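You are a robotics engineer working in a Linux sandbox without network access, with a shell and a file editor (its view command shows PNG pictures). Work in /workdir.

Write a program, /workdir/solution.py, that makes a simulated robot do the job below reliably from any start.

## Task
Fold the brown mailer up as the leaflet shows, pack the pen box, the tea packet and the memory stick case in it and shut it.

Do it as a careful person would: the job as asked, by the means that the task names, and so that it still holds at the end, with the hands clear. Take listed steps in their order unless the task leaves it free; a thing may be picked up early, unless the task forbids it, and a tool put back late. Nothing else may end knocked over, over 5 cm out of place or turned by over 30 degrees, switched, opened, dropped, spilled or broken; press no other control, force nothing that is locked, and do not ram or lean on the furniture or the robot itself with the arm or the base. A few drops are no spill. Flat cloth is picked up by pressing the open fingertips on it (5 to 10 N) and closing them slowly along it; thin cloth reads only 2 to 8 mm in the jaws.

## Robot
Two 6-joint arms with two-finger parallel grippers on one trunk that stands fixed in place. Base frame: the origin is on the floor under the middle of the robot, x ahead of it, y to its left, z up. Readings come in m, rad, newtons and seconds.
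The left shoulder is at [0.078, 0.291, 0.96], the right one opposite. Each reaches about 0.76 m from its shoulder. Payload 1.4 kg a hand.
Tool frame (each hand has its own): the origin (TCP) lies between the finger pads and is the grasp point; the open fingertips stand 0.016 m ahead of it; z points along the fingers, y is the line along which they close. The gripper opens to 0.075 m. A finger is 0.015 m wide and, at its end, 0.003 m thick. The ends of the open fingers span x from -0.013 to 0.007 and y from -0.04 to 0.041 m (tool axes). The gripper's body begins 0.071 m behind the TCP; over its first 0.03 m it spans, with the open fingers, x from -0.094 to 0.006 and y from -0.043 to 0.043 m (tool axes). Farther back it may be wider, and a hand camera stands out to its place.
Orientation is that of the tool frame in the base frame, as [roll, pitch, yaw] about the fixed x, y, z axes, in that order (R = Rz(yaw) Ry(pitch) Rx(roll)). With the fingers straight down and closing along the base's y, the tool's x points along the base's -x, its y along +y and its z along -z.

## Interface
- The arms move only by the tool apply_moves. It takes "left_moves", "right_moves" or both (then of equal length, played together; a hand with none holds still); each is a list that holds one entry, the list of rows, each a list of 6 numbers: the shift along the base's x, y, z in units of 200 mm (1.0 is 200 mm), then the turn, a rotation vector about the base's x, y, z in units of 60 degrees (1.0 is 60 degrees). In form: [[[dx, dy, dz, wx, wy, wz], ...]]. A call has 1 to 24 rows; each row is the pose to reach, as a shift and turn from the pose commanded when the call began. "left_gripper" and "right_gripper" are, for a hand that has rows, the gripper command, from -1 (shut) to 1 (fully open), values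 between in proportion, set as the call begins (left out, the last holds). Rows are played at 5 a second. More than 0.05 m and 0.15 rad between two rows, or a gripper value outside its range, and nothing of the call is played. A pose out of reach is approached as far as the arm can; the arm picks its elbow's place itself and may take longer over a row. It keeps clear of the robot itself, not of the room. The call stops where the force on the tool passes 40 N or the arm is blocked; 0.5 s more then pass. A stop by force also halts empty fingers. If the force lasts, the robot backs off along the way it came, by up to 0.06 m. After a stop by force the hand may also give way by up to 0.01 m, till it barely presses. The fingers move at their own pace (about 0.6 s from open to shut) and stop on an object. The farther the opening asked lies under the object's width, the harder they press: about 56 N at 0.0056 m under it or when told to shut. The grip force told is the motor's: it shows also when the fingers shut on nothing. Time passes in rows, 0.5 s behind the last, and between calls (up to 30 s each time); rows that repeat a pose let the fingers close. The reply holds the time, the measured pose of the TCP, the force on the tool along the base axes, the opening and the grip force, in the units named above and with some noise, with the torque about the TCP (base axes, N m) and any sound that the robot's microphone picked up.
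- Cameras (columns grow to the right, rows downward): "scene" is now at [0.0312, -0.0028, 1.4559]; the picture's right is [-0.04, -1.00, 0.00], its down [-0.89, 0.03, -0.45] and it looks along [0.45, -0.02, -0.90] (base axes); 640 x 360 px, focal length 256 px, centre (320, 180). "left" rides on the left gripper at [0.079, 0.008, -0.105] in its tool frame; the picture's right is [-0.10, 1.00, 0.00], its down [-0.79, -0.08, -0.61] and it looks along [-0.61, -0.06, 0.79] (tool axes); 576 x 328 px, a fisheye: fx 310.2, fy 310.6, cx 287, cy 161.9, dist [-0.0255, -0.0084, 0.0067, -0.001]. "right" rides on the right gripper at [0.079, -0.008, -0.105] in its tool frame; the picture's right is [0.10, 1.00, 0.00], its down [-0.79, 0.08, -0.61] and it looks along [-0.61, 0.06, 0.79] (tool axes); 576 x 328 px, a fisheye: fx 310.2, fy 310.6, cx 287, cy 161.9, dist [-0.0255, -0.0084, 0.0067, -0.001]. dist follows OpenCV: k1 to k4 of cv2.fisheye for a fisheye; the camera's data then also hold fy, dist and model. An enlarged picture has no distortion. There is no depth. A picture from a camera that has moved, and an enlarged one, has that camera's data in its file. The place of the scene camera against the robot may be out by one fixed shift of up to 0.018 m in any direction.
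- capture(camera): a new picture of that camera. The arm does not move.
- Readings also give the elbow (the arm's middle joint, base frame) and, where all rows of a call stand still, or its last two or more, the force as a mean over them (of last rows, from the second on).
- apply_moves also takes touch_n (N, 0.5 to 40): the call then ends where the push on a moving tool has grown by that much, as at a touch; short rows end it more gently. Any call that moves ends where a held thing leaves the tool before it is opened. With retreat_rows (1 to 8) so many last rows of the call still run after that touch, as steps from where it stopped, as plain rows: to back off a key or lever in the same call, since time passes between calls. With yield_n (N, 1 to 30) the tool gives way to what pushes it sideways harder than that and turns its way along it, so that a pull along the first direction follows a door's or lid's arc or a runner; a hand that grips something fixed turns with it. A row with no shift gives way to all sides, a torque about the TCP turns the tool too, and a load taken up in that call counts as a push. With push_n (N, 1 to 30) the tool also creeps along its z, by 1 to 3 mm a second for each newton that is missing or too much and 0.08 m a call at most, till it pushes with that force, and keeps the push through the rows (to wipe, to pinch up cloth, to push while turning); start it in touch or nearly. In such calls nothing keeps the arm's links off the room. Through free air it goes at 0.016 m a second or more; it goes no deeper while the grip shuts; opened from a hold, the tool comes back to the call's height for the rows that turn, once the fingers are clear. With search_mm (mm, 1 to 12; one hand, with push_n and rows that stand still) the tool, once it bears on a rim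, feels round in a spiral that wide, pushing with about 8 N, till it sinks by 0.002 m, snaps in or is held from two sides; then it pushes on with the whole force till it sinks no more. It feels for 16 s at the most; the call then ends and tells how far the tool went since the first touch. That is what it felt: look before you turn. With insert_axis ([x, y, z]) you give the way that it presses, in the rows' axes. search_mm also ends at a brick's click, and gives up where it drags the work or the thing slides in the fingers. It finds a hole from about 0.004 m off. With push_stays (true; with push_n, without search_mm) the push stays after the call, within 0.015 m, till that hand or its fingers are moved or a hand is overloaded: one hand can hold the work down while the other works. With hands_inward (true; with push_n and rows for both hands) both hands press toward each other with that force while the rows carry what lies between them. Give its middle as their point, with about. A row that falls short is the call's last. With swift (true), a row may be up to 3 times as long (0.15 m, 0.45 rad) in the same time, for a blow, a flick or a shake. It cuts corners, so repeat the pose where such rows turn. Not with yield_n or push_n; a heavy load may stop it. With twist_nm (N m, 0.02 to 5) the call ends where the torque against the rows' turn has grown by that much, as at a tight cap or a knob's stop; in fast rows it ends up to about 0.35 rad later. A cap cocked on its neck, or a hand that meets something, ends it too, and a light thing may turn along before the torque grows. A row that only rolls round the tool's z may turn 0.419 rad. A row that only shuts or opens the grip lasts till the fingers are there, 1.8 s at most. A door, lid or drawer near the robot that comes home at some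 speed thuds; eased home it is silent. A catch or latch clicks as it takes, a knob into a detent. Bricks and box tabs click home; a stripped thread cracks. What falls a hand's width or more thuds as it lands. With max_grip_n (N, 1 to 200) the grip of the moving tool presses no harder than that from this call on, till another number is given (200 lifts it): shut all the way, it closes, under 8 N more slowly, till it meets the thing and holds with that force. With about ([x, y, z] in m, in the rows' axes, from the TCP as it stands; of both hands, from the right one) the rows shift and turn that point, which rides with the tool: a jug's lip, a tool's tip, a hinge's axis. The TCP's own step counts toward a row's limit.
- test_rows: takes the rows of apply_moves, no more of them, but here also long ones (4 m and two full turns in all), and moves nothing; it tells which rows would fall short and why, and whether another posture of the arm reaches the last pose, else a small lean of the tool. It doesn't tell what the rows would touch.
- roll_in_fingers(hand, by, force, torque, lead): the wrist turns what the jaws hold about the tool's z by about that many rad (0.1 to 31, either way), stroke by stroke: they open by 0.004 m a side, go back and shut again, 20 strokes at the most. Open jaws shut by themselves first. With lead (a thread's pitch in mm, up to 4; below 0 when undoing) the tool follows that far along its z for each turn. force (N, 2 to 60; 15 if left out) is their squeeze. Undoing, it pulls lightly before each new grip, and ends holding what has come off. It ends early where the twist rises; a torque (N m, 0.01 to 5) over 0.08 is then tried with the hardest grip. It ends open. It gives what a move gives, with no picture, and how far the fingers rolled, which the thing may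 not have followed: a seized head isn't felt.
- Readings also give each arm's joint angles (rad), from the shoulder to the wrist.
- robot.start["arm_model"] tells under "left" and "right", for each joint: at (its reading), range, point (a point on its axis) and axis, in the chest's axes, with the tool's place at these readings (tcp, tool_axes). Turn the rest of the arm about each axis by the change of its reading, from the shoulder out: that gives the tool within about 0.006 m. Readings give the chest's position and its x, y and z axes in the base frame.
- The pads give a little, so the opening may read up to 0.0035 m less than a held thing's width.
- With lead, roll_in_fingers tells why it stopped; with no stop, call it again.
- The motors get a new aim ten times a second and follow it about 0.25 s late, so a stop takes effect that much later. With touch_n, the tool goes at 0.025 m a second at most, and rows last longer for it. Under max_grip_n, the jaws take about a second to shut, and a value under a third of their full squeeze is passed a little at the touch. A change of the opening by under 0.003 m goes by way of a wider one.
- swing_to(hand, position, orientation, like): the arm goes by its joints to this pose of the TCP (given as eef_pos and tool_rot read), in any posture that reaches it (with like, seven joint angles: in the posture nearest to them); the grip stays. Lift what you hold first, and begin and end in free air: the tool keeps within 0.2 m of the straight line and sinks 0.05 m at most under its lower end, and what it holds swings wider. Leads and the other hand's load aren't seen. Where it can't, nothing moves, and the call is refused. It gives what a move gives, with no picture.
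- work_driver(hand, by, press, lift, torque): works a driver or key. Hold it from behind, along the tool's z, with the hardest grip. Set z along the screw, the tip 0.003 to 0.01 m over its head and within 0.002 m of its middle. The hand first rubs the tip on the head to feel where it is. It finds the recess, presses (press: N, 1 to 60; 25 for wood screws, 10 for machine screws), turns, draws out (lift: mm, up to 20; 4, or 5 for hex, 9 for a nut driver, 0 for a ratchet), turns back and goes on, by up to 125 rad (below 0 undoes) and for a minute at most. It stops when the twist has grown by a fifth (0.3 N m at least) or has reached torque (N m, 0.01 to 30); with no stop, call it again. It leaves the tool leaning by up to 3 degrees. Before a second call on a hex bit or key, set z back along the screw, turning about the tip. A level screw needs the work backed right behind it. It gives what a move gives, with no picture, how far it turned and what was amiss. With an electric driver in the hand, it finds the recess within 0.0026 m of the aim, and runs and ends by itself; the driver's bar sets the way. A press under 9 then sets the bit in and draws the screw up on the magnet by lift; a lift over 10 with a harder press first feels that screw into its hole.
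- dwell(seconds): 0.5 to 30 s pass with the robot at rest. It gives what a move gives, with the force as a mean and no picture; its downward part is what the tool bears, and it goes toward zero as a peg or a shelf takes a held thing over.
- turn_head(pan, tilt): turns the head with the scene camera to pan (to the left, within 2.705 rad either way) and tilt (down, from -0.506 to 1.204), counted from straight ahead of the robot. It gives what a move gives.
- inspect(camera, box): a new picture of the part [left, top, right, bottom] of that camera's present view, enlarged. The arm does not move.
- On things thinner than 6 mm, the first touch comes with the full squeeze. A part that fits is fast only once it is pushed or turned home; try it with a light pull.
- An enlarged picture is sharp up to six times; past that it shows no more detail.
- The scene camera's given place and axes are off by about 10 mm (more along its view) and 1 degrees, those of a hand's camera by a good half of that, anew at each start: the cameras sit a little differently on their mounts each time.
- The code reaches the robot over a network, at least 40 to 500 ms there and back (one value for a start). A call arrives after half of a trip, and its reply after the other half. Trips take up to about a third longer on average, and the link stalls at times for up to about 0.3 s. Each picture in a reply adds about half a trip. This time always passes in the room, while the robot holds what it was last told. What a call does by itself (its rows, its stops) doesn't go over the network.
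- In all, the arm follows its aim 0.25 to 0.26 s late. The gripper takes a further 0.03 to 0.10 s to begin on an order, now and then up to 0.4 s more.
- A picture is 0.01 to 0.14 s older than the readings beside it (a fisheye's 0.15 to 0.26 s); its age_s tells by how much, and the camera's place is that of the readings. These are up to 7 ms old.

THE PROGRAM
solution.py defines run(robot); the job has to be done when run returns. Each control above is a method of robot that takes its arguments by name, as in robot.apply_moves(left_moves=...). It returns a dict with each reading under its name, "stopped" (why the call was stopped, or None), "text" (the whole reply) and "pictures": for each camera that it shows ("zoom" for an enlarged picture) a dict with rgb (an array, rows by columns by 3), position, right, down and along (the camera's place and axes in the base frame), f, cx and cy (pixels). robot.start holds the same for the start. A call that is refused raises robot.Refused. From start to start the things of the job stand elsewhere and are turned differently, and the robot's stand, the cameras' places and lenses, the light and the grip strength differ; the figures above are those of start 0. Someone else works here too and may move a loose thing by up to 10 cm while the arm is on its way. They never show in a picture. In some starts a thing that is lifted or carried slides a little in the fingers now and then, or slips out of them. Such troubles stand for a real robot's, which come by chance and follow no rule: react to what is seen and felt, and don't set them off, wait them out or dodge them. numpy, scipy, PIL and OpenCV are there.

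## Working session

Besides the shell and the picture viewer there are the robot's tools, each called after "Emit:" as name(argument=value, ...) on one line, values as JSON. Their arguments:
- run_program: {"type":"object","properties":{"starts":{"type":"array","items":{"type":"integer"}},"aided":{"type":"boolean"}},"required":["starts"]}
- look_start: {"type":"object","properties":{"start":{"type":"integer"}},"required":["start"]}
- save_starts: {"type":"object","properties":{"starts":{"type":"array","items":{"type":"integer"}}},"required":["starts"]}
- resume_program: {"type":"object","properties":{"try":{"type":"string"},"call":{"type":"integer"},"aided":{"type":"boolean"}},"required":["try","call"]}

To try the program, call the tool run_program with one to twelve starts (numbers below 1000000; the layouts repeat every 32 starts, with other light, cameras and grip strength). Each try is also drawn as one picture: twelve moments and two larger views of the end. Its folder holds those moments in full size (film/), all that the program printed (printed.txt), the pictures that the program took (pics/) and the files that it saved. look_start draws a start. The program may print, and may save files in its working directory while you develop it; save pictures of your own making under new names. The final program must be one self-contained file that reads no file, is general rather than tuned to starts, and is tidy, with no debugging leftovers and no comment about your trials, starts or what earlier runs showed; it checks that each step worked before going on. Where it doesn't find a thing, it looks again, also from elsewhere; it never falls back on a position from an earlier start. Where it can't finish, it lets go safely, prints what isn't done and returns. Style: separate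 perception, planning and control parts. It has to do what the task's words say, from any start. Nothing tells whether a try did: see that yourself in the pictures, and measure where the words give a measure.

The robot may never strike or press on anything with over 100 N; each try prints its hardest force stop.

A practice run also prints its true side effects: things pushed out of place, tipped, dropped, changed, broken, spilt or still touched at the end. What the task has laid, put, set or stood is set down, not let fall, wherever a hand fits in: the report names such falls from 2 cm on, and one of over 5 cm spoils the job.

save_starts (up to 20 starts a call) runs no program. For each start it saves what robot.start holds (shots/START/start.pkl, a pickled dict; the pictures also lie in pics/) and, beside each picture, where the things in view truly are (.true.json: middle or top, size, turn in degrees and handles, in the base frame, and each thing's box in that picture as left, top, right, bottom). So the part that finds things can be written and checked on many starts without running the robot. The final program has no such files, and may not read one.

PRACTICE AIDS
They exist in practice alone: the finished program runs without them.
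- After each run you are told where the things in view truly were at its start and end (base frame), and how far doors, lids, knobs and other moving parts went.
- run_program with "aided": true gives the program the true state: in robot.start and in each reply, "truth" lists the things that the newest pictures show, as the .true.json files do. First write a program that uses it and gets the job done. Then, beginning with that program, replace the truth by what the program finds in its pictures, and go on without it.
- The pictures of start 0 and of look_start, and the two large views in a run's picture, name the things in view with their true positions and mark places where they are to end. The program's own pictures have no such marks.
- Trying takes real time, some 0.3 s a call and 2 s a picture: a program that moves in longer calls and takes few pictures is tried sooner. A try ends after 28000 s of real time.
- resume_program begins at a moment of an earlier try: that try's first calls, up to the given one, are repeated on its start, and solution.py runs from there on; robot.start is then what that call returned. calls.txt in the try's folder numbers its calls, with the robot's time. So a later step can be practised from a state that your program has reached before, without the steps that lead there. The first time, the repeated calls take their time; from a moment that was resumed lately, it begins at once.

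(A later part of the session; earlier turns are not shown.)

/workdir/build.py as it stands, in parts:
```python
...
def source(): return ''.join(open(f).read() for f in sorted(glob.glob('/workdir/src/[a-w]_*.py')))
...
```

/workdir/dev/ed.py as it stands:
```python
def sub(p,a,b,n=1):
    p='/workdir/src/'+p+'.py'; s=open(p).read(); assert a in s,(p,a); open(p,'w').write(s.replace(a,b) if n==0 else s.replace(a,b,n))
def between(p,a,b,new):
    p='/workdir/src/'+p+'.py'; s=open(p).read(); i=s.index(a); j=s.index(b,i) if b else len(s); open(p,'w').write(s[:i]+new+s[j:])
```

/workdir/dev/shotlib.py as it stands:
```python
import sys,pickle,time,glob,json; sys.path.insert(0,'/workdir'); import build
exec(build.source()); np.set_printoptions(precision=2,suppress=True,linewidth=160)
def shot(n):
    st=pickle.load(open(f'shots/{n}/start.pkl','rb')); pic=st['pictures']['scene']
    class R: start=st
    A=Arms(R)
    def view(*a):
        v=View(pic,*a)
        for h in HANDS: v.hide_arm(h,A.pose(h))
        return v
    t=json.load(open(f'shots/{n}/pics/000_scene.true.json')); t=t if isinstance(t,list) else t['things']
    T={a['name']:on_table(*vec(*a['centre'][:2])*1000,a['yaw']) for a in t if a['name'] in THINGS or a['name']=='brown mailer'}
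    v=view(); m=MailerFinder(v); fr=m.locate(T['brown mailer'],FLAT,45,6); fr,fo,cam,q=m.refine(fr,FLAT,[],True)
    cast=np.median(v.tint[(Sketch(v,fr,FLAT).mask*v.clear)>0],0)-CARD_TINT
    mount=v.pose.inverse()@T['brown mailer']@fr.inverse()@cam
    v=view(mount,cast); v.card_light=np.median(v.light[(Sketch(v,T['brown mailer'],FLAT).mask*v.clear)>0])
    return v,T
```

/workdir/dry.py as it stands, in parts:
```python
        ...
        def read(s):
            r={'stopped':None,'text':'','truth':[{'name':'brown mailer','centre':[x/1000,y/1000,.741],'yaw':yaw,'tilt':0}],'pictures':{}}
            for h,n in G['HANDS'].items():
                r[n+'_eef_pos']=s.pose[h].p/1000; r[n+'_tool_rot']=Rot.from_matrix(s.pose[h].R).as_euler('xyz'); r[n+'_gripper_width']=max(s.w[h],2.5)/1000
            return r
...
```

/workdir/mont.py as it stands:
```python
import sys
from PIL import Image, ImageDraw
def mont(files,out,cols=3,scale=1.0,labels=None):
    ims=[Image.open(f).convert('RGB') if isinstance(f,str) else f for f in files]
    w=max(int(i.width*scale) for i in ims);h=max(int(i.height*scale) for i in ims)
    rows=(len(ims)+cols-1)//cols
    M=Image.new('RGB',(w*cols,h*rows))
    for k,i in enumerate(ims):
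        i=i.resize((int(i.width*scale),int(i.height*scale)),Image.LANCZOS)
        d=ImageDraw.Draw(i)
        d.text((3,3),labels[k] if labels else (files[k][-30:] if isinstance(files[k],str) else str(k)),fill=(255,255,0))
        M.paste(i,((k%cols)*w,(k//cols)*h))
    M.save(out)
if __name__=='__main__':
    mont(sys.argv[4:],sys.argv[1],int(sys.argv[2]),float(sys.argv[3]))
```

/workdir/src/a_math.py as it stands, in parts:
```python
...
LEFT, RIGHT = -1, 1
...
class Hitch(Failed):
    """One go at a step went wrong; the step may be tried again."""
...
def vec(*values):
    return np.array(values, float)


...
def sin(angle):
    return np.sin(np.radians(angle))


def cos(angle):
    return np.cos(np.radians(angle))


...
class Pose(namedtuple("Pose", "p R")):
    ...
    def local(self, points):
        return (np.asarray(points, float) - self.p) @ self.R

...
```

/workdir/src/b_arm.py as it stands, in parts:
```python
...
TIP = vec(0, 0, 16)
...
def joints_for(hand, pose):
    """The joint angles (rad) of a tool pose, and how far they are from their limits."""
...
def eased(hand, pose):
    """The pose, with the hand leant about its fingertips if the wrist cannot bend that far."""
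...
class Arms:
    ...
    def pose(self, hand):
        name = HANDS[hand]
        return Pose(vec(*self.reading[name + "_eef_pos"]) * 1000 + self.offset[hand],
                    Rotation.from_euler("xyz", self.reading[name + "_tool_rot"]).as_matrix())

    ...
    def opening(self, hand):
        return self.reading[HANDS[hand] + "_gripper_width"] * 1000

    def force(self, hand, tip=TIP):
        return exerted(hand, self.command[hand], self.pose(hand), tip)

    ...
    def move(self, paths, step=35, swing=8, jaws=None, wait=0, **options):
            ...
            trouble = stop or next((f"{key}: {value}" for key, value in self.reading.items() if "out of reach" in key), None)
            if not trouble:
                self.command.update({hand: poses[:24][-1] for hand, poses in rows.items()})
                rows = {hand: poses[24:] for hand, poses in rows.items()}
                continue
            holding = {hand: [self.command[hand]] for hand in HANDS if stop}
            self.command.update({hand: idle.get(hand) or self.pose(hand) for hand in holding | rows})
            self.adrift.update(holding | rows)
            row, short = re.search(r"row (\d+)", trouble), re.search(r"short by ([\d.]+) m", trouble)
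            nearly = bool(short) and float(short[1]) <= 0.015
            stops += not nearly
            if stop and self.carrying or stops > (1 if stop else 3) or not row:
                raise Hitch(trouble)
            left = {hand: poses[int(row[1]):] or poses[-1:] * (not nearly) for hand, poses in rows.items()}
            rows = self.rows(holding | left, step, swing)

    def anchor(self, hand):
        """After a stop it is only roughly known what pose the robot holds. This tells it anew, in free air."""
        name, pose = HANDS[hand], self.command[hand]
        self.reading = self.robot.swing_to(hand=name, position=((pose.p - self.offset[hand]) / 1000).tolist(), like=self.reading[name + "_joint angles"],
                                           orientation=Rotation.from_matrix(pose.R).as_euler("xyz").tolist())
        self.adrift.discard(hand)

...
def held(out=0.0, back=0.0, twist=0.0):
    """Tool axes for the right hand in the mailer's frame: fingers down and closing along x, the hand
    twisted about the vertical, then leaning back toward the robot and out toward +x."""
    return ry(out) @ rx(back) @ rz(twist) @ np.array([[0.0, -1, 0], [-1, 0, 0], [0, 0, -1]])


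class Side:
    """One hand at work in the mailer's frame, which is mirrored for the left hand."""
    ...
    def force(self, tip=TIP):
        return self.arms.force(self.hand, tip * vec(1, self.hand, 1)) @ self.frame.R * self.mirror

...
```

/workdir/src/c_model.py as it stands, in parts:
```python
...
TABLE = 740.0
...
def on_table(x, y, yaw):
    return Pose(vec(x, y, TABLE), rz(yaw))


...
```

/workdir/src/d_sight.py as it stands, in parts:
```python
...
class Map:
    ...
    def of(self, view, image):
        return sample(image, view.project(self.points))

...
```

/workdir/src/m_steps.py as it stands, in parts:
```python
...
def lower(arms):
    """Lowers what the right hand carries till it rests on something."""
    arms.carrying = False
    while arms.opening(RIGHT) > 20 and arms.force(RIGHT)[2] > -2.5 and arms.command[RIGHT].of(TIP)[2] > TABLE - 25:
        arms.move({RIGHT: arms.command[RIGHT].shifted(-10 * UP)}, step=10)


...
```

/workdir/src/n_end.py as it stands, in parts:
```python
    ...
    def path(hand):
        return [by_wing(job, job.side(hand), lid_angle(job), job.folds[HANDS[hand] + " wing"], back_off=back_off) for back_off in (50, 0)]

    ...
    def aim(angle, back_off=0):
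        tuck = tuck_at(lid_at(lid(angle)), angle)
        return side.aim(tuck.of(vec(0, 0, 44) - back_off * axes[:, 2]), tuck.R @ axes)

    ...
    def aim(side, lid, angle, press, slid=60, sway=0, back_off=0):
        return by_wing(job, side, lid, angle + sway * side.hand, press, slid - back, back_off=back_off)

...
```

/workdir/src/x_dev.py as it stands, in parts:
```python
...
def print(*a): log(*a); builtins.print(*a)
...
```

```bash
cd /workdir; cat > /tmp/e4.py <<'EOF'
exec(open('dev/ed.py').read())
between('b_arm','''            row, short = re.search''','''    def anchor''','''            if not stop and all(np.linalg.norm(self.pose(hand).p - poses[-1].p) < 12 for hand, poses in rows.items()):
                return
            row, stops = re.search(r"row (\\d+)", trouble), stops + 1
            if stop and self.carrying or stops > (1 if stop else 4) or not row:
                raise Hitch(trouble)
            skipped = int(row[1]) + stops - 1
            rows = self.rows(holding | {hand: poses[skipped:] or poses[-1:] for hand, poses in rows.items()}, step, swing)

''')
sub('m_steps','''    while arms.opening(RIGHT) > 20 and arms.force(RIGHT)[2] > -2.5 and arms.command[RIGHT].of(TIP)[2] > TABLE - 25:
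''','''    for _ in range(20):
        if arms.opening(RIGHT) < 20 or arms.force(RIGHT)[2] < -2.5 or arms.command[RIGHT].of(TIP)[2] < TABLE - 25:
            return
''')
EOF
python3 /tmp/e4.py; for s in 11 13 15 16 17 18 19 14; do echo $s $(stat -c '%y' runs/083_start$s/look_0{10,11,09}.pkl 2>/dev/null | head -1 | cut -c12-19) $(stat -c '%y' runs/083_start$s/film.png | cut -c12-19); done; awk '$1>=76 && $1<=107' runs/083_start19/moves.txt | cut -c1-170; echo; awk '$1>=172 && $1<=186' runs/083_start11/moves.txt | cut -c1-170; echo; awk '$1>=132-28 && $1<=132-16' runs/083_start16/moves.txt | cut -c1-170
```

```text
11 18:44:10 00:00:00
13 18:43:44 00:00:00
15 18:44:15 00:00:00
16 18:44:12 00:00:00
17 18:43:42 00:00:00
18 18:43:39 00:00:00
19 18:44:12 00:00:00
14 18:43:45 00:00:00
76 look q0.98 Lbe 93/94 e-9,6,0.1  @405,26,-90
77 pin:3 r[ 52 -76  22] F[-1.2 -0.3 -1.7] w0.2 R3  @405,26,-90
78 pin:4 r[ 53 -80   7] F[-2.6  0.5 -6.2] w0.2 R7  @405,26,-90
79 pin:5 r[ 57 -83   3] F[  0.2  -0.1 -20.6] w0.2 R24  @405,26,-90
80 crease_front_wall:4 l[91 79 26] F[-0.1  0.2 -1.3] w44.4 R2  @405,26,-90
81 crease_front_wall:4 l[98 79 26] F[-1.2  0.1 -1.6] w2.5 R2 Lbe=87 @405,25,-90
82 crease_front_wall:7 l[108  -6 102] F[-1.4 -2.4  4.6] w2.1 R4 FW=58 Row=1 BW=-8 Lbe=84 @371,33,-85 T58
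83 crease_front_wall:8 l[112  39  69] F[-2.9  1.3  0.2] w2.1 R5 FW=27 BW=-3 Lbe=87 @391,35,-85 T28
84 unpin:3 r[ 56 -88  41] F[0.4 0.2 0.8] w0.2 R1 FW=26 BW=-2 Lbe=82 @394,23,-84 T26
85 crease_front_wall:10 l[91 78 26] F[-0.   0.2 -1.3] w2.1 R6 BW=-0 Lbe=85 @411,10,-86
86 let_go:3 l[90 79 27] F[ 0.  -0.  -0.2] w2.1 R3  @412,9,-86
87 let_go:4 l[90 78 26] F[ 0.1 -0.  -0.1] w29.9 R1  @412,9,-86
88 let_go:5 l[93 70 81] F[ 0.6 -0.1  1.6] w29.9 R4  @412,9,-86
89 rest:6 r[ 462 -139  174] F[-0.   0.3 -0.2] w0.2 R3 l[ 398 -136  171] F[-0.1  0.1  2.3] w29.9 R1  @412,9,-86
90 look q0.96 FW 26/? e-10,7,0.7  @412,9,-86
91 pin:3 l[27 27 23] F[-0.9 -0.  -1.2] w0.0 R2  @412,9,-86
92 pin:4 l[30 21 -2] F[-0.7  0.3 -1.5] w0.0 R1  @412,9,-86
93 pin:5 l[33 20 -5] F[ -0.3  -0.2 -21.6] w0.0 R25  @412,9,-86
94 raise_front_wall:6 r[  29 -134   28] F[-1.2  1.  -3.8] w0.2 R1  @412,9,-86
95 raise_front_wall:7 r[  29 -134   10] F[-0.9  1.  -3.4] w0.2 R1  @412,9,-86
96 raise_front_wall:13 r[ 31 -20  46] F[-0.   3.1 -2.5] w0.2 R7 FW=119 @412,9,-86
97 raise_front_wall:16 r[ 38 -26  26] F[-0.1  7.9 -8.5] w0.2 R11 FW=126 @412,9,-86
99 raise_front_wall:16 r[ 48 -39   2] F[  0.6   8.2 -10.3] w0.2 R16 FW=88 Row=0 @433,12,-82
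100 raise_front_wall:16 r[ 48 -40   1] F[ -0.2   7.5 -16.3] w0.2 R19  @433,12,-82
102 raise_front_wall:17 r[ 28 -97  83] F[ 1.4 -2.5  4.1] w0.2 R2 FW=68 @442,14,-80
103 unpin:3 l[35 15 33] F[ 0.5 -0.1  1.1] w0.0 R1  @442,14,-80
104 rest:6 r[ 431 -176  173] F[ 0.3 -0.5  0.6] w0.2 R4 l[ 422 -109  173] F[ 0.3 -0.   1. ] w0.0 R1  @442,14,-80
107 look q0.88 FW 68/? e-10,7,0.1  @442,14,-80

172 look q0.99 FW 89/89 e-5,2,-0.1  @402,30,-87
173 pinch_front_wall:3 l[ 49 -54  42] F[-0.5  0.2 -0.6] w44.9 R2  @402,30,-87
174 pinch_front_wall:3 l[ 47 -53  42] F[ 0.3 -0.2  0.5] w2.1 R1 FW=95 @399,30,-86
175 pinch_front_wall:7 l[ 49 -55  38] F[  1.8  -0.2 -10.4] w2.1 R11  @392,36,-89
176 look q0.94 e-4,2,-0.3  @392,36,-89
177 fold_front_ear:10 r[ 81 -83  45] F[-0.4 -0.2 -1.4] w0.0 R1 Rfe=-32 @392,36,-89
179 fold_front_ear:11 r[  72 -103   33] F[-0.6 -0.3 -0.4] w0.0 R3 Rfe=29 Row=-0 @392,48,-88
180 fold_front_ear:12 r[103 -27  88] F[0.9 0.5 1.6] w0.0 R4 Rfe=5 @399,48,-85
181 rest:6 r[ 464 -132  174] F[ 0.5 -0.4  0.1] w0.0 R2  @399,48,-86
182 let_go:3 l[ 58 -45  41] F[-0.7  0.  -1.6] w2.0 R2  @399,47,-86
183 let_go:4 l[ 58 -45  40] F[-0.7  0.  -1.5] w30.2 R1 FW=89 @399,47,-86
184 let_go:5 l[ 92 -50  83] F[ 1.  -0.6  3.2] w30.2 R3  @399,47,-86
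185 rest:6 l[ 391 -123  172] F[ 0.4 -0.2  1.4] w30.2 R1  @399,47,-86
186 look q1.00 Rfe 4/5 e-5,2,-0.4  @399,47,-86

104 look q0.99 FW 90/90 e-6,4,0.2  @390,31,-93
105 pinch_front_wall:3 l[ 49 -52  42] F[-0.1 -0.3  0.1] w45.3 R2  @390,31,-93
106 pinch_front_wall:3 l[ 48 -53  41] F[ 0.3 -0.4  0.9] w2.0 R1 FW=89 @391,30,-94
107 pinch_front_wall:7 l[ 49 -54  39] F[  1.8  -0.  -10.9] w2.0 R13  @394,32,-93
108 look q0.92 e-6,3,0.8  @394,32,-93
109 fold_front_ear:10 r[ 82 -84  49] F[-1.6  0.2 -4.4] w0.1 R4  @394,32,-93
111 fold_front_ear:11 r[ 58 -56  43] F[-0.2 -6.3 -1.3] w0.1 R9 Rfe=172 @388,29,-96
112 fold_front_ear:12 r[106 -26  88] F[0.4 0.3 1.5] w0.1 R2 Rfe=95 @389,30,-95
113 rest:6 r[ 470 -111  175] F[-0.   0.  -0.5] w0.1 R4  @390,30,-95
114 let_go:3 l[ 49 -56  41] F[ 0.3  0.2 -0.8] w2.0 R2  @391,31,-94
115 let_go:4 l[ 49 -56  41] F[ 0.1  0.3 -1. ] w30.4 R0  @391,31,-94
116 let_go:5 l[ 86 -60  85] F[ 0.7 -0.2  1.8] w30.4 R2  @391,31,-94
```

```bash
cd /workdir; awk '$1>=11 && $1<=89' runs/083_start11/moves.txt | grep -v "rest:\|withdraw" | cut -c1-140 | head -64; cat dev/t_things.py | head -40
```

```text
11 things p@327,-261 e-11,20,-1 t@444,-232 e-14,19,1 m@566,-162 e-10,15,-3
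12 take:8 r[393 207  50] F[-0.1  0.1 -1.4] w75.0 R1  @360,206,-107
13 things t none
14 straddle:6 r[393 205   5] F[ 0.   0.4 -2.5] w75.0 R4  @360,206,-107
15 take:14 r[391 206   5] F[ 0.2  0.3 -1.4] w51.4 R4  @360,206,-107
16 take:18 r[394 202  43] F[-0.1 -0.2  1.7] w51.0 R2  @360,206,-107
17 put_aside:9 r[439 263  48] F[ 0.5  0.3 -0.6] w51.1 R4  @360,206,-107
18 set_down:2 r[440 262   4] F[ 0.4  0.7 -3.8] w51.1 R5  @360,206,-107
19 set_down:6 r[440 260   5] F[ 0.1  0.5 -0.7] w57.0 R1  @360,206,-107
20 put_aside:11 r[441 262  29] F[ 0.1 -0.1  1.2] w57.0 R1  @360,206,-107
22 things p@327,-261 e-11,20,-1 t@470,-294 e-14,19,2 m@566,-162 e-10,15,-3
23 take:8 r[445 249  51] F[-0.1  0.4 -1.5] w75.0 R3  @360,206,-107
24 things t none
25 straddle:6 r[442 253   5] F[ 0.2 -0.2 -1.8] w75.0 R2  @360,206,-107
26 take:14 r[442 254   5] F[ 0.1 -0.6 -0.5] w51.1 R2  @360,206,-107
27 take:18 r[445 246  42] F[-0.2 -0.5  2.3] w50.9 R2  @360,206,-107
28 put_aside:9 r[439 262  47] F[ 0.5  0.1 -0.1] w50.9 R5  @360,206,-107
29 set_down:2 r[442 262   4] F[ 0.2  0.7 -3.9] w50.9 R4  @360,206,-107
30 set_down:6 r[443 259   6] F[-0.1  0.5 -0.9] w56.5 R1  @360,206,-107
31 put_aside:11 r[442 263  29] F[-0.  -0.1  1.3] w56.5 R1  @360,206,-107
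33 things p@327,-261 e-11,20,-1 t@469,-299 e-13,18,0 m@566,-162 e-10,15,-3
34 take:8 r[450 252  51] F[-0.1  0.2 -1.6] w74.6 R2  @360,206,-107
35 things t none
36 straddle:6 r[449 254   5] F[ 0.  -0.1 -2. ] w74.6 R2  @360,206,-107
37 take:14 r[447 254   5] F[ 0.2  0.  -1.1] w51.4 R3  @360,206,-107
38 take:18 r[450 248  41] F[-0.2 -0.5  2.5] w51.3 R2  @360,206,-107
39 put_aside:9 r[442 264  47] F[-0.  -0.2  0.1] w51.3 R4  @360,206,-107
40 set_down:2 r[442 261   5] F[ 0.2  0.7 -4. ] w51.3 R4  @360,206,-107
41 set_down:6 r[442 260   5] F[ 0.   0.2 -0.4] w57.2 R1  @360,206,-107
42 put_aside:11 r[443 261  27] F[-0.1 -0.3  2. ] w57.2 R1  @360,206,-107
44 things p@327,-261 e-11,20,-1 t@469,-299 e-13,20,1 m@566,-162 e-10,15,-3
45 take:8 r[291 308  54] F[-0.4  0.1 -1.2] w70.1 R1  @360,206,-107
46 things m@566,-162 e-10,15,-3
47 straddle:6 r[291 307   9] F[-0.5  0.3 -2.3] w70.1 R2  @360,206,-107
48 take:14 r[289 309   9] F[-0.1 -0.1 -1. ] w39.5 R6  @360,206,-107
49 take:18 r[293 305  44] F[ 0.  -0.3  1.5] w39.5 R2  @360,206,-107
50 put_aside:9 r[313 305  45] F[0.5 0.  1.2] w39.5 R6  @360,206,-107
51 set_down:2 r[315 306   7] F[-0.5  0.7 -3.8] w39.5 R5  @360,206,-107
52 set_down:6 r[314 303   8] F[ 0.1  0.6 -0.6] w45.1 R1  @360,206,-107
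53 put_aside:11 r[314 306  28] F[ 0.6 -0.3  1.9] w45.1 R2  @360,206,-107
55 things p@327,-261 e-11,20,-1 t@469,-299 e-13,20,1 m@544,-174 e-10,17,2
56 take:8 r[447 252  50] F[ 0.1  0.1 -1.2] w75.3 R4  @360,206,-107
57 things t none
58 straddle:6 r[447 252   5] F[ 0.1  0.2 -2.2] w75.3 R4  @360,206,-107
59 take:14 r[448 253   5] F[-0.1 -0.2 -0.7] w50.5 R4  @360,206,-107
60 take:18 r[449 247  44] F[-0.2  0.   1.2] w50.5 R3  @360,206,-107
61 put_aside:9 r[441 263  49] F[ 0.3  0.2 -0.8] w50.5 R2  @360,206,-107
62 set_down:2 r[441 261   4] F[ 0.3  0.7 -3.7] w50.5 R4  @360,206,-107
63 set_down:6 r[441 259   5] F[ 0.   0.4 -0.8] w56.3 R1  @360,206,-107
64 put_aside:11 r[442 261  29] F[-0.   0.1  1.2] w56.3 R2  @360,206,-107
66 things p@327,-261 e-11,20,-1 t@467,-300 e-13,19,1 m@544,-174 e-10,17,2
67 take:8 r[450 250  54] F[ 0.1  0.7 -3.1] w74.6 R1  @360,206,-107
68 things t none
69 straddle:6 r[450 249   5] F[ 0.1  0.4 -2.4] w74.6 R2  @360,206,-107
70 take:14 r[450 250   5] F[ 0.1  0.2 -1.4] w52.2 R3  @360,206,-107
71 take:18 r[452 247  43] F[-0.3 -0.2  1.5] w51.1 R2  @360,206,-107
72 put_aside:9 r[441 265  48] F[ 0.1 -0.2 -0.2] w51.1 R2  @360,206,-107
73 set_down:2 r[442 264   4] F[ 0.   0.4 -3.6] w51.1 R6  @360,206,-107
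74 set_down:6 r[442 263   6] F[-0.   0.2 -0.6] w57.0 R2  @360,206,-107
75 put_aside:11 r[442 262  27] F[-0.1 -0.2  1.8] w57.0 R4  @360,206,-107
77 things p@327,-261 e-11,20,-1 t@472,-299 e-14,18,2 m@544,-174 e-10,17,2
78 take:8 r[451 255  48] F[-0.4 -0.4  0. ] w75.0 R2  @360,206,-107
79 things t none
80 straddle:6 r[448 258   5] F[-0.  -0.4 -1.7] w75.0 R2  @360,206,-107
exec(open('/workdir/dev/shotlib.py').read())
ims=[]
for n in range(32):
    v,T=shot(n); C=v.colours(v.card_light); tb=find_table(v,C)
    out='%2d edge %.0f %.0f'%(n,tb.front,tb.right); fr=T.pop('brown mailer')
    for k in THINGS:
        if sample(v.clear,v.project(footprint(T[k],*THINGS[k][:2]))).mean()<1 or 'f' not in sys.argv: continue
        p=find_thing(v,C,k,(tb.front,tb.right),(700,120))
        out+=' | '+k[0]+(' none' if p is None else ' %.0f %.0f %.0f'%(*(p.p-T[k].p)[:2],wrap(p.yaw-T[k].yaw,180)))
    stand=choose_stand(tb); room=work_room(tb,fr,stand); T0=dict(T)
    if 'p' in sys.argv:
      for k in THINGS:
        oth={a:b for a,b in T.items() if a!=k}
        if lies_on(tb.area,room,k,T[k]):
            sp=free_spots(tb,room,k,T[k],oth); g=None
            for s_ in sp[:40:8]:
                g=choose_grip(k,T[k],oth,s_,45)
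                if g: break
            out+=' | move %s %s'%(k[0],'%.0f o%.0f'%(np.linalg.norm(s_.p-T[k].p),g.opening) if g else 'NONE%d'%len(sp))
            if g: T[k]=s_
      for i,k in enumerate(THINGS):
        g=choose_grip(k,T[k],{a:T[a] for a in list(THINGS)[i+1:]},stand.shifted((3+16*i)*UP),110-16*i)
        out+=' | %s %s'%(k[0],'NONE' if not g else 'o%.0f t%.0f'%(g.opening-THINGS[k].width,np.degrees(np.arccos(-g.hold.R[2,2]))))
    print(out)
    im=np.clip(tb.area.of(v,v.rgb)*110/np.exp(v.card_light),0,255); im[...,0]+=50*room; im[...,2]+=60*tb.clutter; im=np.clip(im,0,255).astype(np.uint8)
    for k in THINGS: cv2.polylines(im,[np.int32(tb.area.cells(footprint(T[k],*THINGS[k][:2])))],True,(255,255,0))
    cv2.polylines(im,[np.int32(tb.area.cells([(tb.front,420),(tb.front,tb.right),(760,tb.right)]))],False,(0,255,0))
    im=np.ascontiguousarray(im.transpose(1,0,2)[::-1,::-1][:,110:310]); cv2.putText(im,str(n),(3,18),0,.6,(0,255,255),2); ims.append(im)
cv2.imwrite('v/m.png',np.vstack([np.hstack(ims[i:i+8]) for i in range(0,32,8)])[:,:,::-1])
```

```bash
cd /workdir; for s in 13 16 18; do ls -l --time-style=full-iso runs/083_start$s/look_*.pkl | tail -1 | cut -c30-; done; grep -n "!!\|HITCH" runs/083_start11/moves.txt | cut -c1-200 | head; grep "fold_front_ear:1[01]" runs/083_start11/moves.txt | cut -c1-150; grep "fold_front_ear:1[01]" runs/081_start11/moves.txt | cut -c1-150;  awk '$1>=80 && $1<=90' runs/083_start11/moves.txt | cut -c1-170; sed -n '176,181p' runs/083_start11/calls.txt; sed -n '108,113p' runs/083_start16/calls.txt; grep -c swing_to runs/083_start11/calls.txt; cat > /tmp/t2.py <<'EOF'
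import sys; sys.path.insert(0,'/workdir'); import build; exec(build.source())
np.set_printoptions(precision=2,suppress=True)
class A: pass
for fr in (on_table(388,38,-89.3),on_table(388,35,-92.2)):
  side=Side(None,RIGHT,fr)
  for a in (-100,0,60,120,150,175):
    along, across = vec(cos(a), sin(a), 0), vec(-sin(a), cos(a), 0)
    axes = held(out=np.interp(a, [60, 150], [5, 22]), twist=np.clip(a - 90, -55, 80))
    p=side.aim(vec(92.5, -54, 42) + 33 * along - 4 * across, axes, np.interp(a, [-60, 0, 150, 175], [0, 2.5, 3.5, 8]) * across); e=eased(RIGHT,p)
    print(a,joints_for(RIGHT,p)[0],fr.local(e.of(TIP)))
EOF
python3 /tmp/t2.py
```

```text
33 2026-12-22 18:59:45.573560408 +0000 runs/083_start13/look_349.pkl
26 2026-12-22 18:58:49.700005994 +0000 runs/083_start16/look_322.pkl
33 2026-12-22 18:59:47.065622055 +0000 runs/083_start18/look_352.pkl
84:  HITCH 84 the tea packet slipped out
177 fold_front_ear:10 r[ 81 -83  45] F[-0.4 -0.2 -1.4] w0.0 R1 Rfe=-32 @392,36,-89
179 fold_front_ear:11 r[  72 -103   33] F[-0.6 -0.3 -0.4] w0.0 R3 Rfe=29 Row=-0 @392,48,-88
191 fold_front_ear:10 r[ 83 -84  44] F[-0.6 -0.2 -1.5] w0.0 R2  @392,45,-87
193 fold_front_ear:11 r[  70 -100   35] F[-0.9 -0.7 -1.5] w0.0 R2 Rfe=25 @388,52,-88
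205 fold_front_ear:10 r[ 84 -82  44] F[-0.9 -0.4 -1.6] w0.0 R1  @393,43,-88
207 fold_front_ear:11 r[  70 -102   35] F[-0.8 -0.3 -1.3] w0.0 R2 Rfe=28 @392,52,-88
127 fold_front_ear:10 r[ 85 -86  48] F[-1.3  0.  -3.5] w0.1 R6 Rfe=-35 Lfe=-11 @396,39,-86
129 fold_front_ear:11 r[ 56 -59  43] F[ 0.3 -5.8 -1.4] w0.1 R8 Rfe=172 FW=91 Lfe=-14 @389,35,-90
141 fold_front_ear:10 l[ 91 -90  36] F[-0.8  0.4  2. ] w0.0 R2 Lfe=-12 @388,42,-86
143 fold_front_ear:11 l[ 58 -57  36] F[ 1.9 -7.8  4.5] w0.0 R8 Lfe=165 @378,46,-81
80 straddle:6 r[448 258   5] F[-0.  -0.4 -1.7] w75.0 R2  @360,206,-107
81 take:14 r[448 258   5] F[ 0.  -0.5 -0.6] w45.5 R3  @360,206,-107
82 take:18 r[449 252  44] F[-0.1 -0.2  1.2] w15.3 R2  @360,206,-107
83 put_aside:9 r[443 266  48] F[-0.1 -0.2 -0.2] w15.0 R4  @360,206,-107
84 set_down:2 r[442 268  32] F[  0.1   3.4 -14.9] w15.0 R15  @360,206,-107
85 withdraw:3 r[442 269  36] F[-0.   0.3 -1.6] w15.0 R4 l[ 168 -152  173] F[-0.   0.1  0.2] w75.1 R1  @360,206,-107
86 withdraw:6 r[442 267  34] F[ 0.   0.5 -1.2] w26.9 R2 l[ 168 -152  173] F[-0.   0.1  0.2] w75.1 R1  @360,206,-107
87 withdraw:7 r[444 264  91] F[-0.3 -0.1  1.1] w26.9 R3 l[ 168 -152  230] F[0.1 0.  2.1] w75.1 R3  @360,206,-107
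88 rest:6 r[652 108 172] F[-0.3  0.2  1.6] w26.9 R1 l[ 168 -152  176] F[ 0.1  0.1 -1.7] w75.1 R1  @360,206,-107
89 things p@327,-261 e-11,20,-1 t@474,-314 e-2,17,-4 m@544,-174 e-10,17,2
90 look q0.98 e-7,17,-0.6  @360,206,-107
176 344.0 s inspect
177 348.6 s apply_moves
178 354.1 s apply_moves
179 357.7 s apply_moves
180 362.5 s apply_moves
181 365.1 s apply_moves
108 252.6 s inspect
109 257.5 s apply_moves
110 263.1 s apply_moves
111 266.9 s apply_moves
112 271.8 s apply_moves
113 274.6 s apply_moves
0
-100 [0.65 0.47 2.04 0.59 1.64 1.59] [ 82.83 -85.8   42.  ]
0 [0.49 0.47 2.01 0.55 1.63 1.45] [121.83 -38.68  46.11]
60 [0.51 0.62 1.75 0.66 1.67 1.03] [ 97.34 -13.38  48.09]
120 [0.6  0.68 1.67 0.63 1.86 0.08] [ 65.87 -32.36  44.91]
150 [ 0.66  0.61  1.8   0.54  1.93 -0.36] [ 60.39 -54.24  40.84]
175 [ 0.74  0.56  1.91  0.58  1.95 -0.63] [  69.93 -103.66   32.71]
-100 [0.66 0.45 2.06 0.57 1.64 1.66] [ 82.83 -85.8   42.  ]
0 [0.5  0.44 2.06 0.53 1.63 1.51] [121.37 -39.1   46.  ]
60 [0.51 0.59 1.8  0.63 1.67 1.08] [ 96.86 -13.14  48.33]
120 [0.6  0.65 1.72 0.59 1.85 0.13] [ 65.79 -31.81  45.29]
150 [ 0.67  0.59  1.84  0.5   1.91 -0.31] [ 60.48 -53.59  41.17]
175 [ 0.75  0.55  1.94  0.55  1.94 -0.57] [  70.41 -102.05   33.03]
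```

View /workdir/runs/083_start19/film.png

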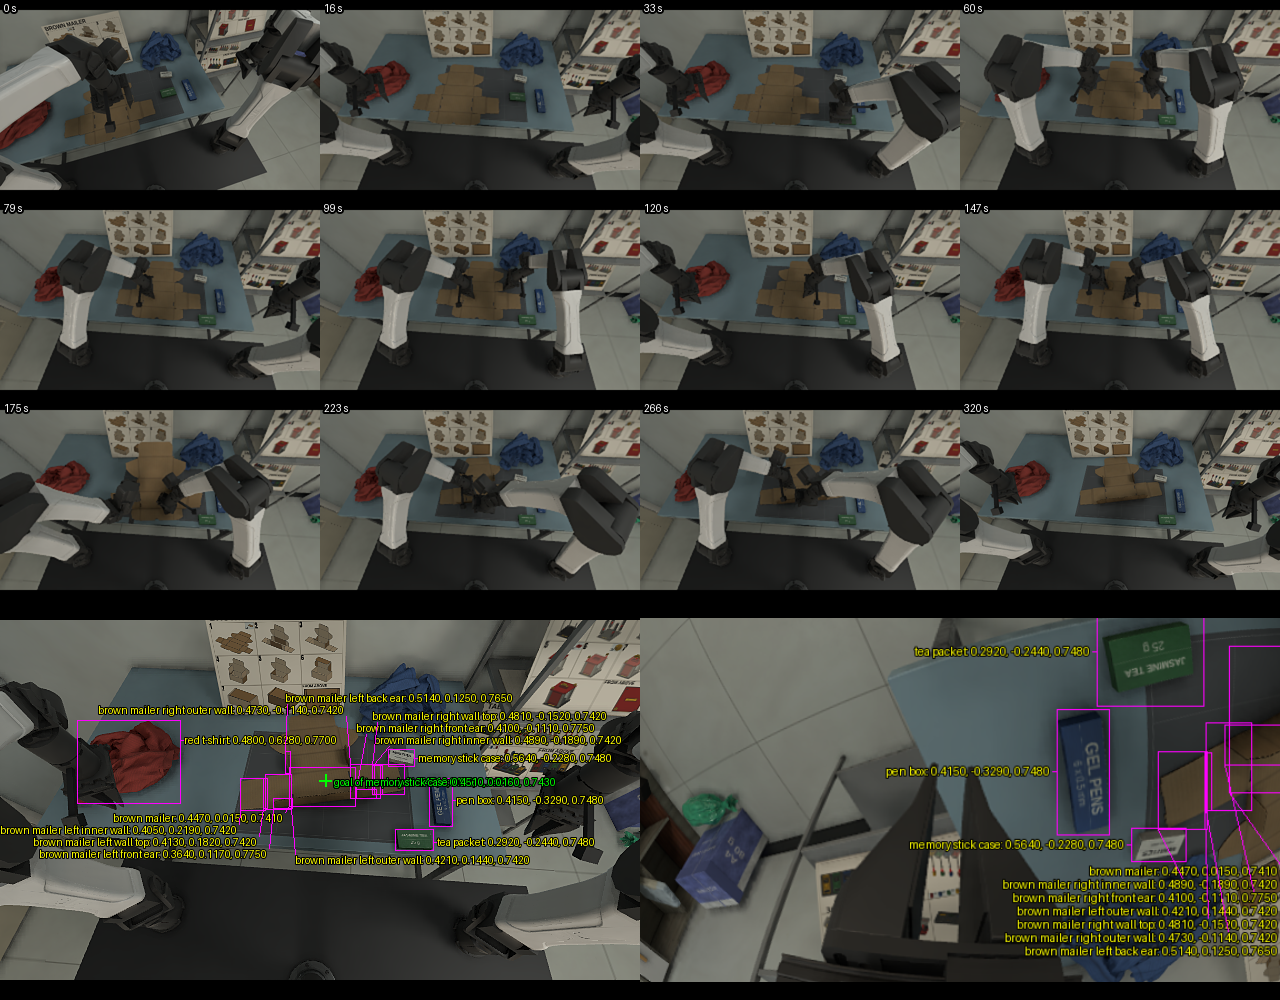

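```bash
cd /workdir; ls runs/083_start11/film | tr '\n' ' '; grep -h "raise_front_wall:1[23] " runs/08[13]_*/moves.txt | cut -c1-100 | head -16; grep "fold_front_ear:11" runs/08[13]_*/moves.txt | cut -c10-140 | grep " r\["; python3 mont.py v/a.png 2 1 $(ls runs/083_start11/film/* | sed -n '10,11p')
```

```text
00_0s.png 01_21s.png 02_46s.png 03_73s.png 04_96s.png 05_123s.png 06_149s.png 07_190s.png 08_239s.png 09_306s.png 10_386s.png 11_454s.png 97 raise_front_wall:12 r[ 31 -19  46] F[ 0.3  2.8 -2.1] w0.2 R6 FW=117 @388,37,-91
95 raise_front_wall:12 r[ 31 -24  45] F[-0.   3.7 -2.8] w0.1 R7 FW=129 @393,36,-92
115 raise_front_wall:12 r[ 31 -18  48] F[-0.6  3.4 -3.7] w0.1 R5 FW=132 Rbe=94 @402,37,-88
130 raise_front_wall:12 r[ 31 -19  47] F[-0.2  3.2 -3.2] w0.0 R5 FW=125 @407,39,-90
114 raise_front_wall:12 r[ 30 -18  47] F[ 0.1  2.9 -2.6] w0.1 R6 FW=123 @393,47,-91
97 raise_front_wall:12 r[ 30 -22  46] F[ 0.   3.5 -2.8] w0.2 R4 FW=127 @398,34,-91
165 raise_front_wall:13 r[ 34 -22  47] F[-1.   4.  -4.4] w0.0 R5 FW=127 @401,30,-87
116 raise_front_wall:13 r[ 30 -17  47] F[ 0.   2.8 -2.6] w0.0 R4 FW=126 @408,44,-90
109 raise_front_wall:13 r[ 33 -22  44] F[-0.2  3.3 -2.5] w0.0 R6 FW=130 @385,39,-94
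96 raise_front_wall:13 r[ 33 -21  47] F[-0.6  3.6 -3.6] w0.0 R3 FW=128 @401,31,-91
97 raise_front_wall:13 r[ 34 -23  46] F[-0.8  3.9 -3.9] w0.1 R4 FW=130 @390,31,-93
93 raise_front_wall:13 r[ 34 -23  44] F[-0.2  3.5 -2.7] w0.0 R4 FW=128 @391,33,-91
119 raise_front_wall:13 r[ 33 -23  44] F[-0.4  3.6 -2.9] w0.0 R7 FW=130 @389,40,-89
96 raise_front_wall:13 r[ 31 -20  46] F[-0.   3.1 -2.5] w0.2 R7 FW=119 @412,9,-86
114 raise_front_wall:13 r[29 -9 52] F[-0.2  2.1 -3.1] w0.2 R5 FW=126 @442,14,-80
128 raise_front_wall:13 r[ 32 -16  47] F[-0.4  2.5 -2.5] w0.2 R5 FW=124 @442,14,-80
start1/moves.txt:111 fold_front_ear:11 r[ 65 -46  45] F[-2.4 -7.8 -2.6] w0.2 R10 Rfe=172 @381,35,-95
start10/moves.txt:109 fold_front_ear:11 r[ 60 -54  43] F[-1.  -6.6 -1.6] w0.1 R9 Rfe=172 @392,33,-95
start11/moves.txt:129 fold_front_ear:11 r[ 56 -59  43] F[ 0.3 -5.8 -1.4] w0.1 R8 Rfe=172 FW=91 Lfe=-14 @389,35,-90
start21/moves.txt:144 fold_front_ear:11 r[ 59 -52  43] F[-0.6 -6.9 -1.1] w0.0 R10 Rfe=172 @400,36,-94
start31/moves.txt:128 fold_front_ear:11 r[ 59 -48  44] F[-1.  -7.5 -1.1] w0.1 R10 Rfe=172 @384,41,-94
start8/moves.txt:111 fold_front_ear:11 r[ 59 -52  43] F[-0.7 -6.8 -1.3] w0.2 R9 Rfe=172 @388,34,-93
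start11/moves.txt:179 fold_front_ear:11 r[  72 -103   33] F[-0.6 -0.3 -0.4] w0.0 R3 Rfe=29 Row=-0 @392,48,-88
start11/moves.txt:193 fold_front_ear:11 r[  70 -100   35] F[-0.9 -0.7 -1.5] w0.0 R2 Rfe=25 @388,52,-88
start11/moves.txt:207 fold_front_ear:11 r[  70 -102   35] F[-0.8 -0.3 -1.3] w0.0 R2 Rfe=28 @392,52,-88
start13/moves.txt:130 fold_front_ear:11 r[ 60 -52  44] F[-1.1 -6.8 -1.9] w0.0 R10 Rfe=172 FW=91 @399,40,-93
start14/moves.txt:123 fold_front_ear:11 r[ 57 -51  45] F[-0.5 -6.8 -1.9] w0.0 R9 Rfe=172 @378,35,-97
start15/moves.txt:110 fold_front_ear:11 r[ 59 -52  43] F[-0.8 -6.9 -1.1] w0.0 R9 Rfe=172 FW=87 @394,29,-94
start16/moves.txt:111 fold_front_ear:11 r[ 58 -56  43] F[-0.2 -6.3 -1.3] w0.1 R9 Rfe=172 @388,29,-96
start17/moves.txt:107 fold_front_ear:11 r[ 60 -53  44] F[-1.  -6.7 -1.7] w0.0 R9 Rfe=172 @388,31,-96
start18/moves.txt:133 fold_front_ear:11 r[ 60 -55  43] F[-0.7 -6.5 -1.4] w0.0 R10 Rfe=172 @384,40,-93
```

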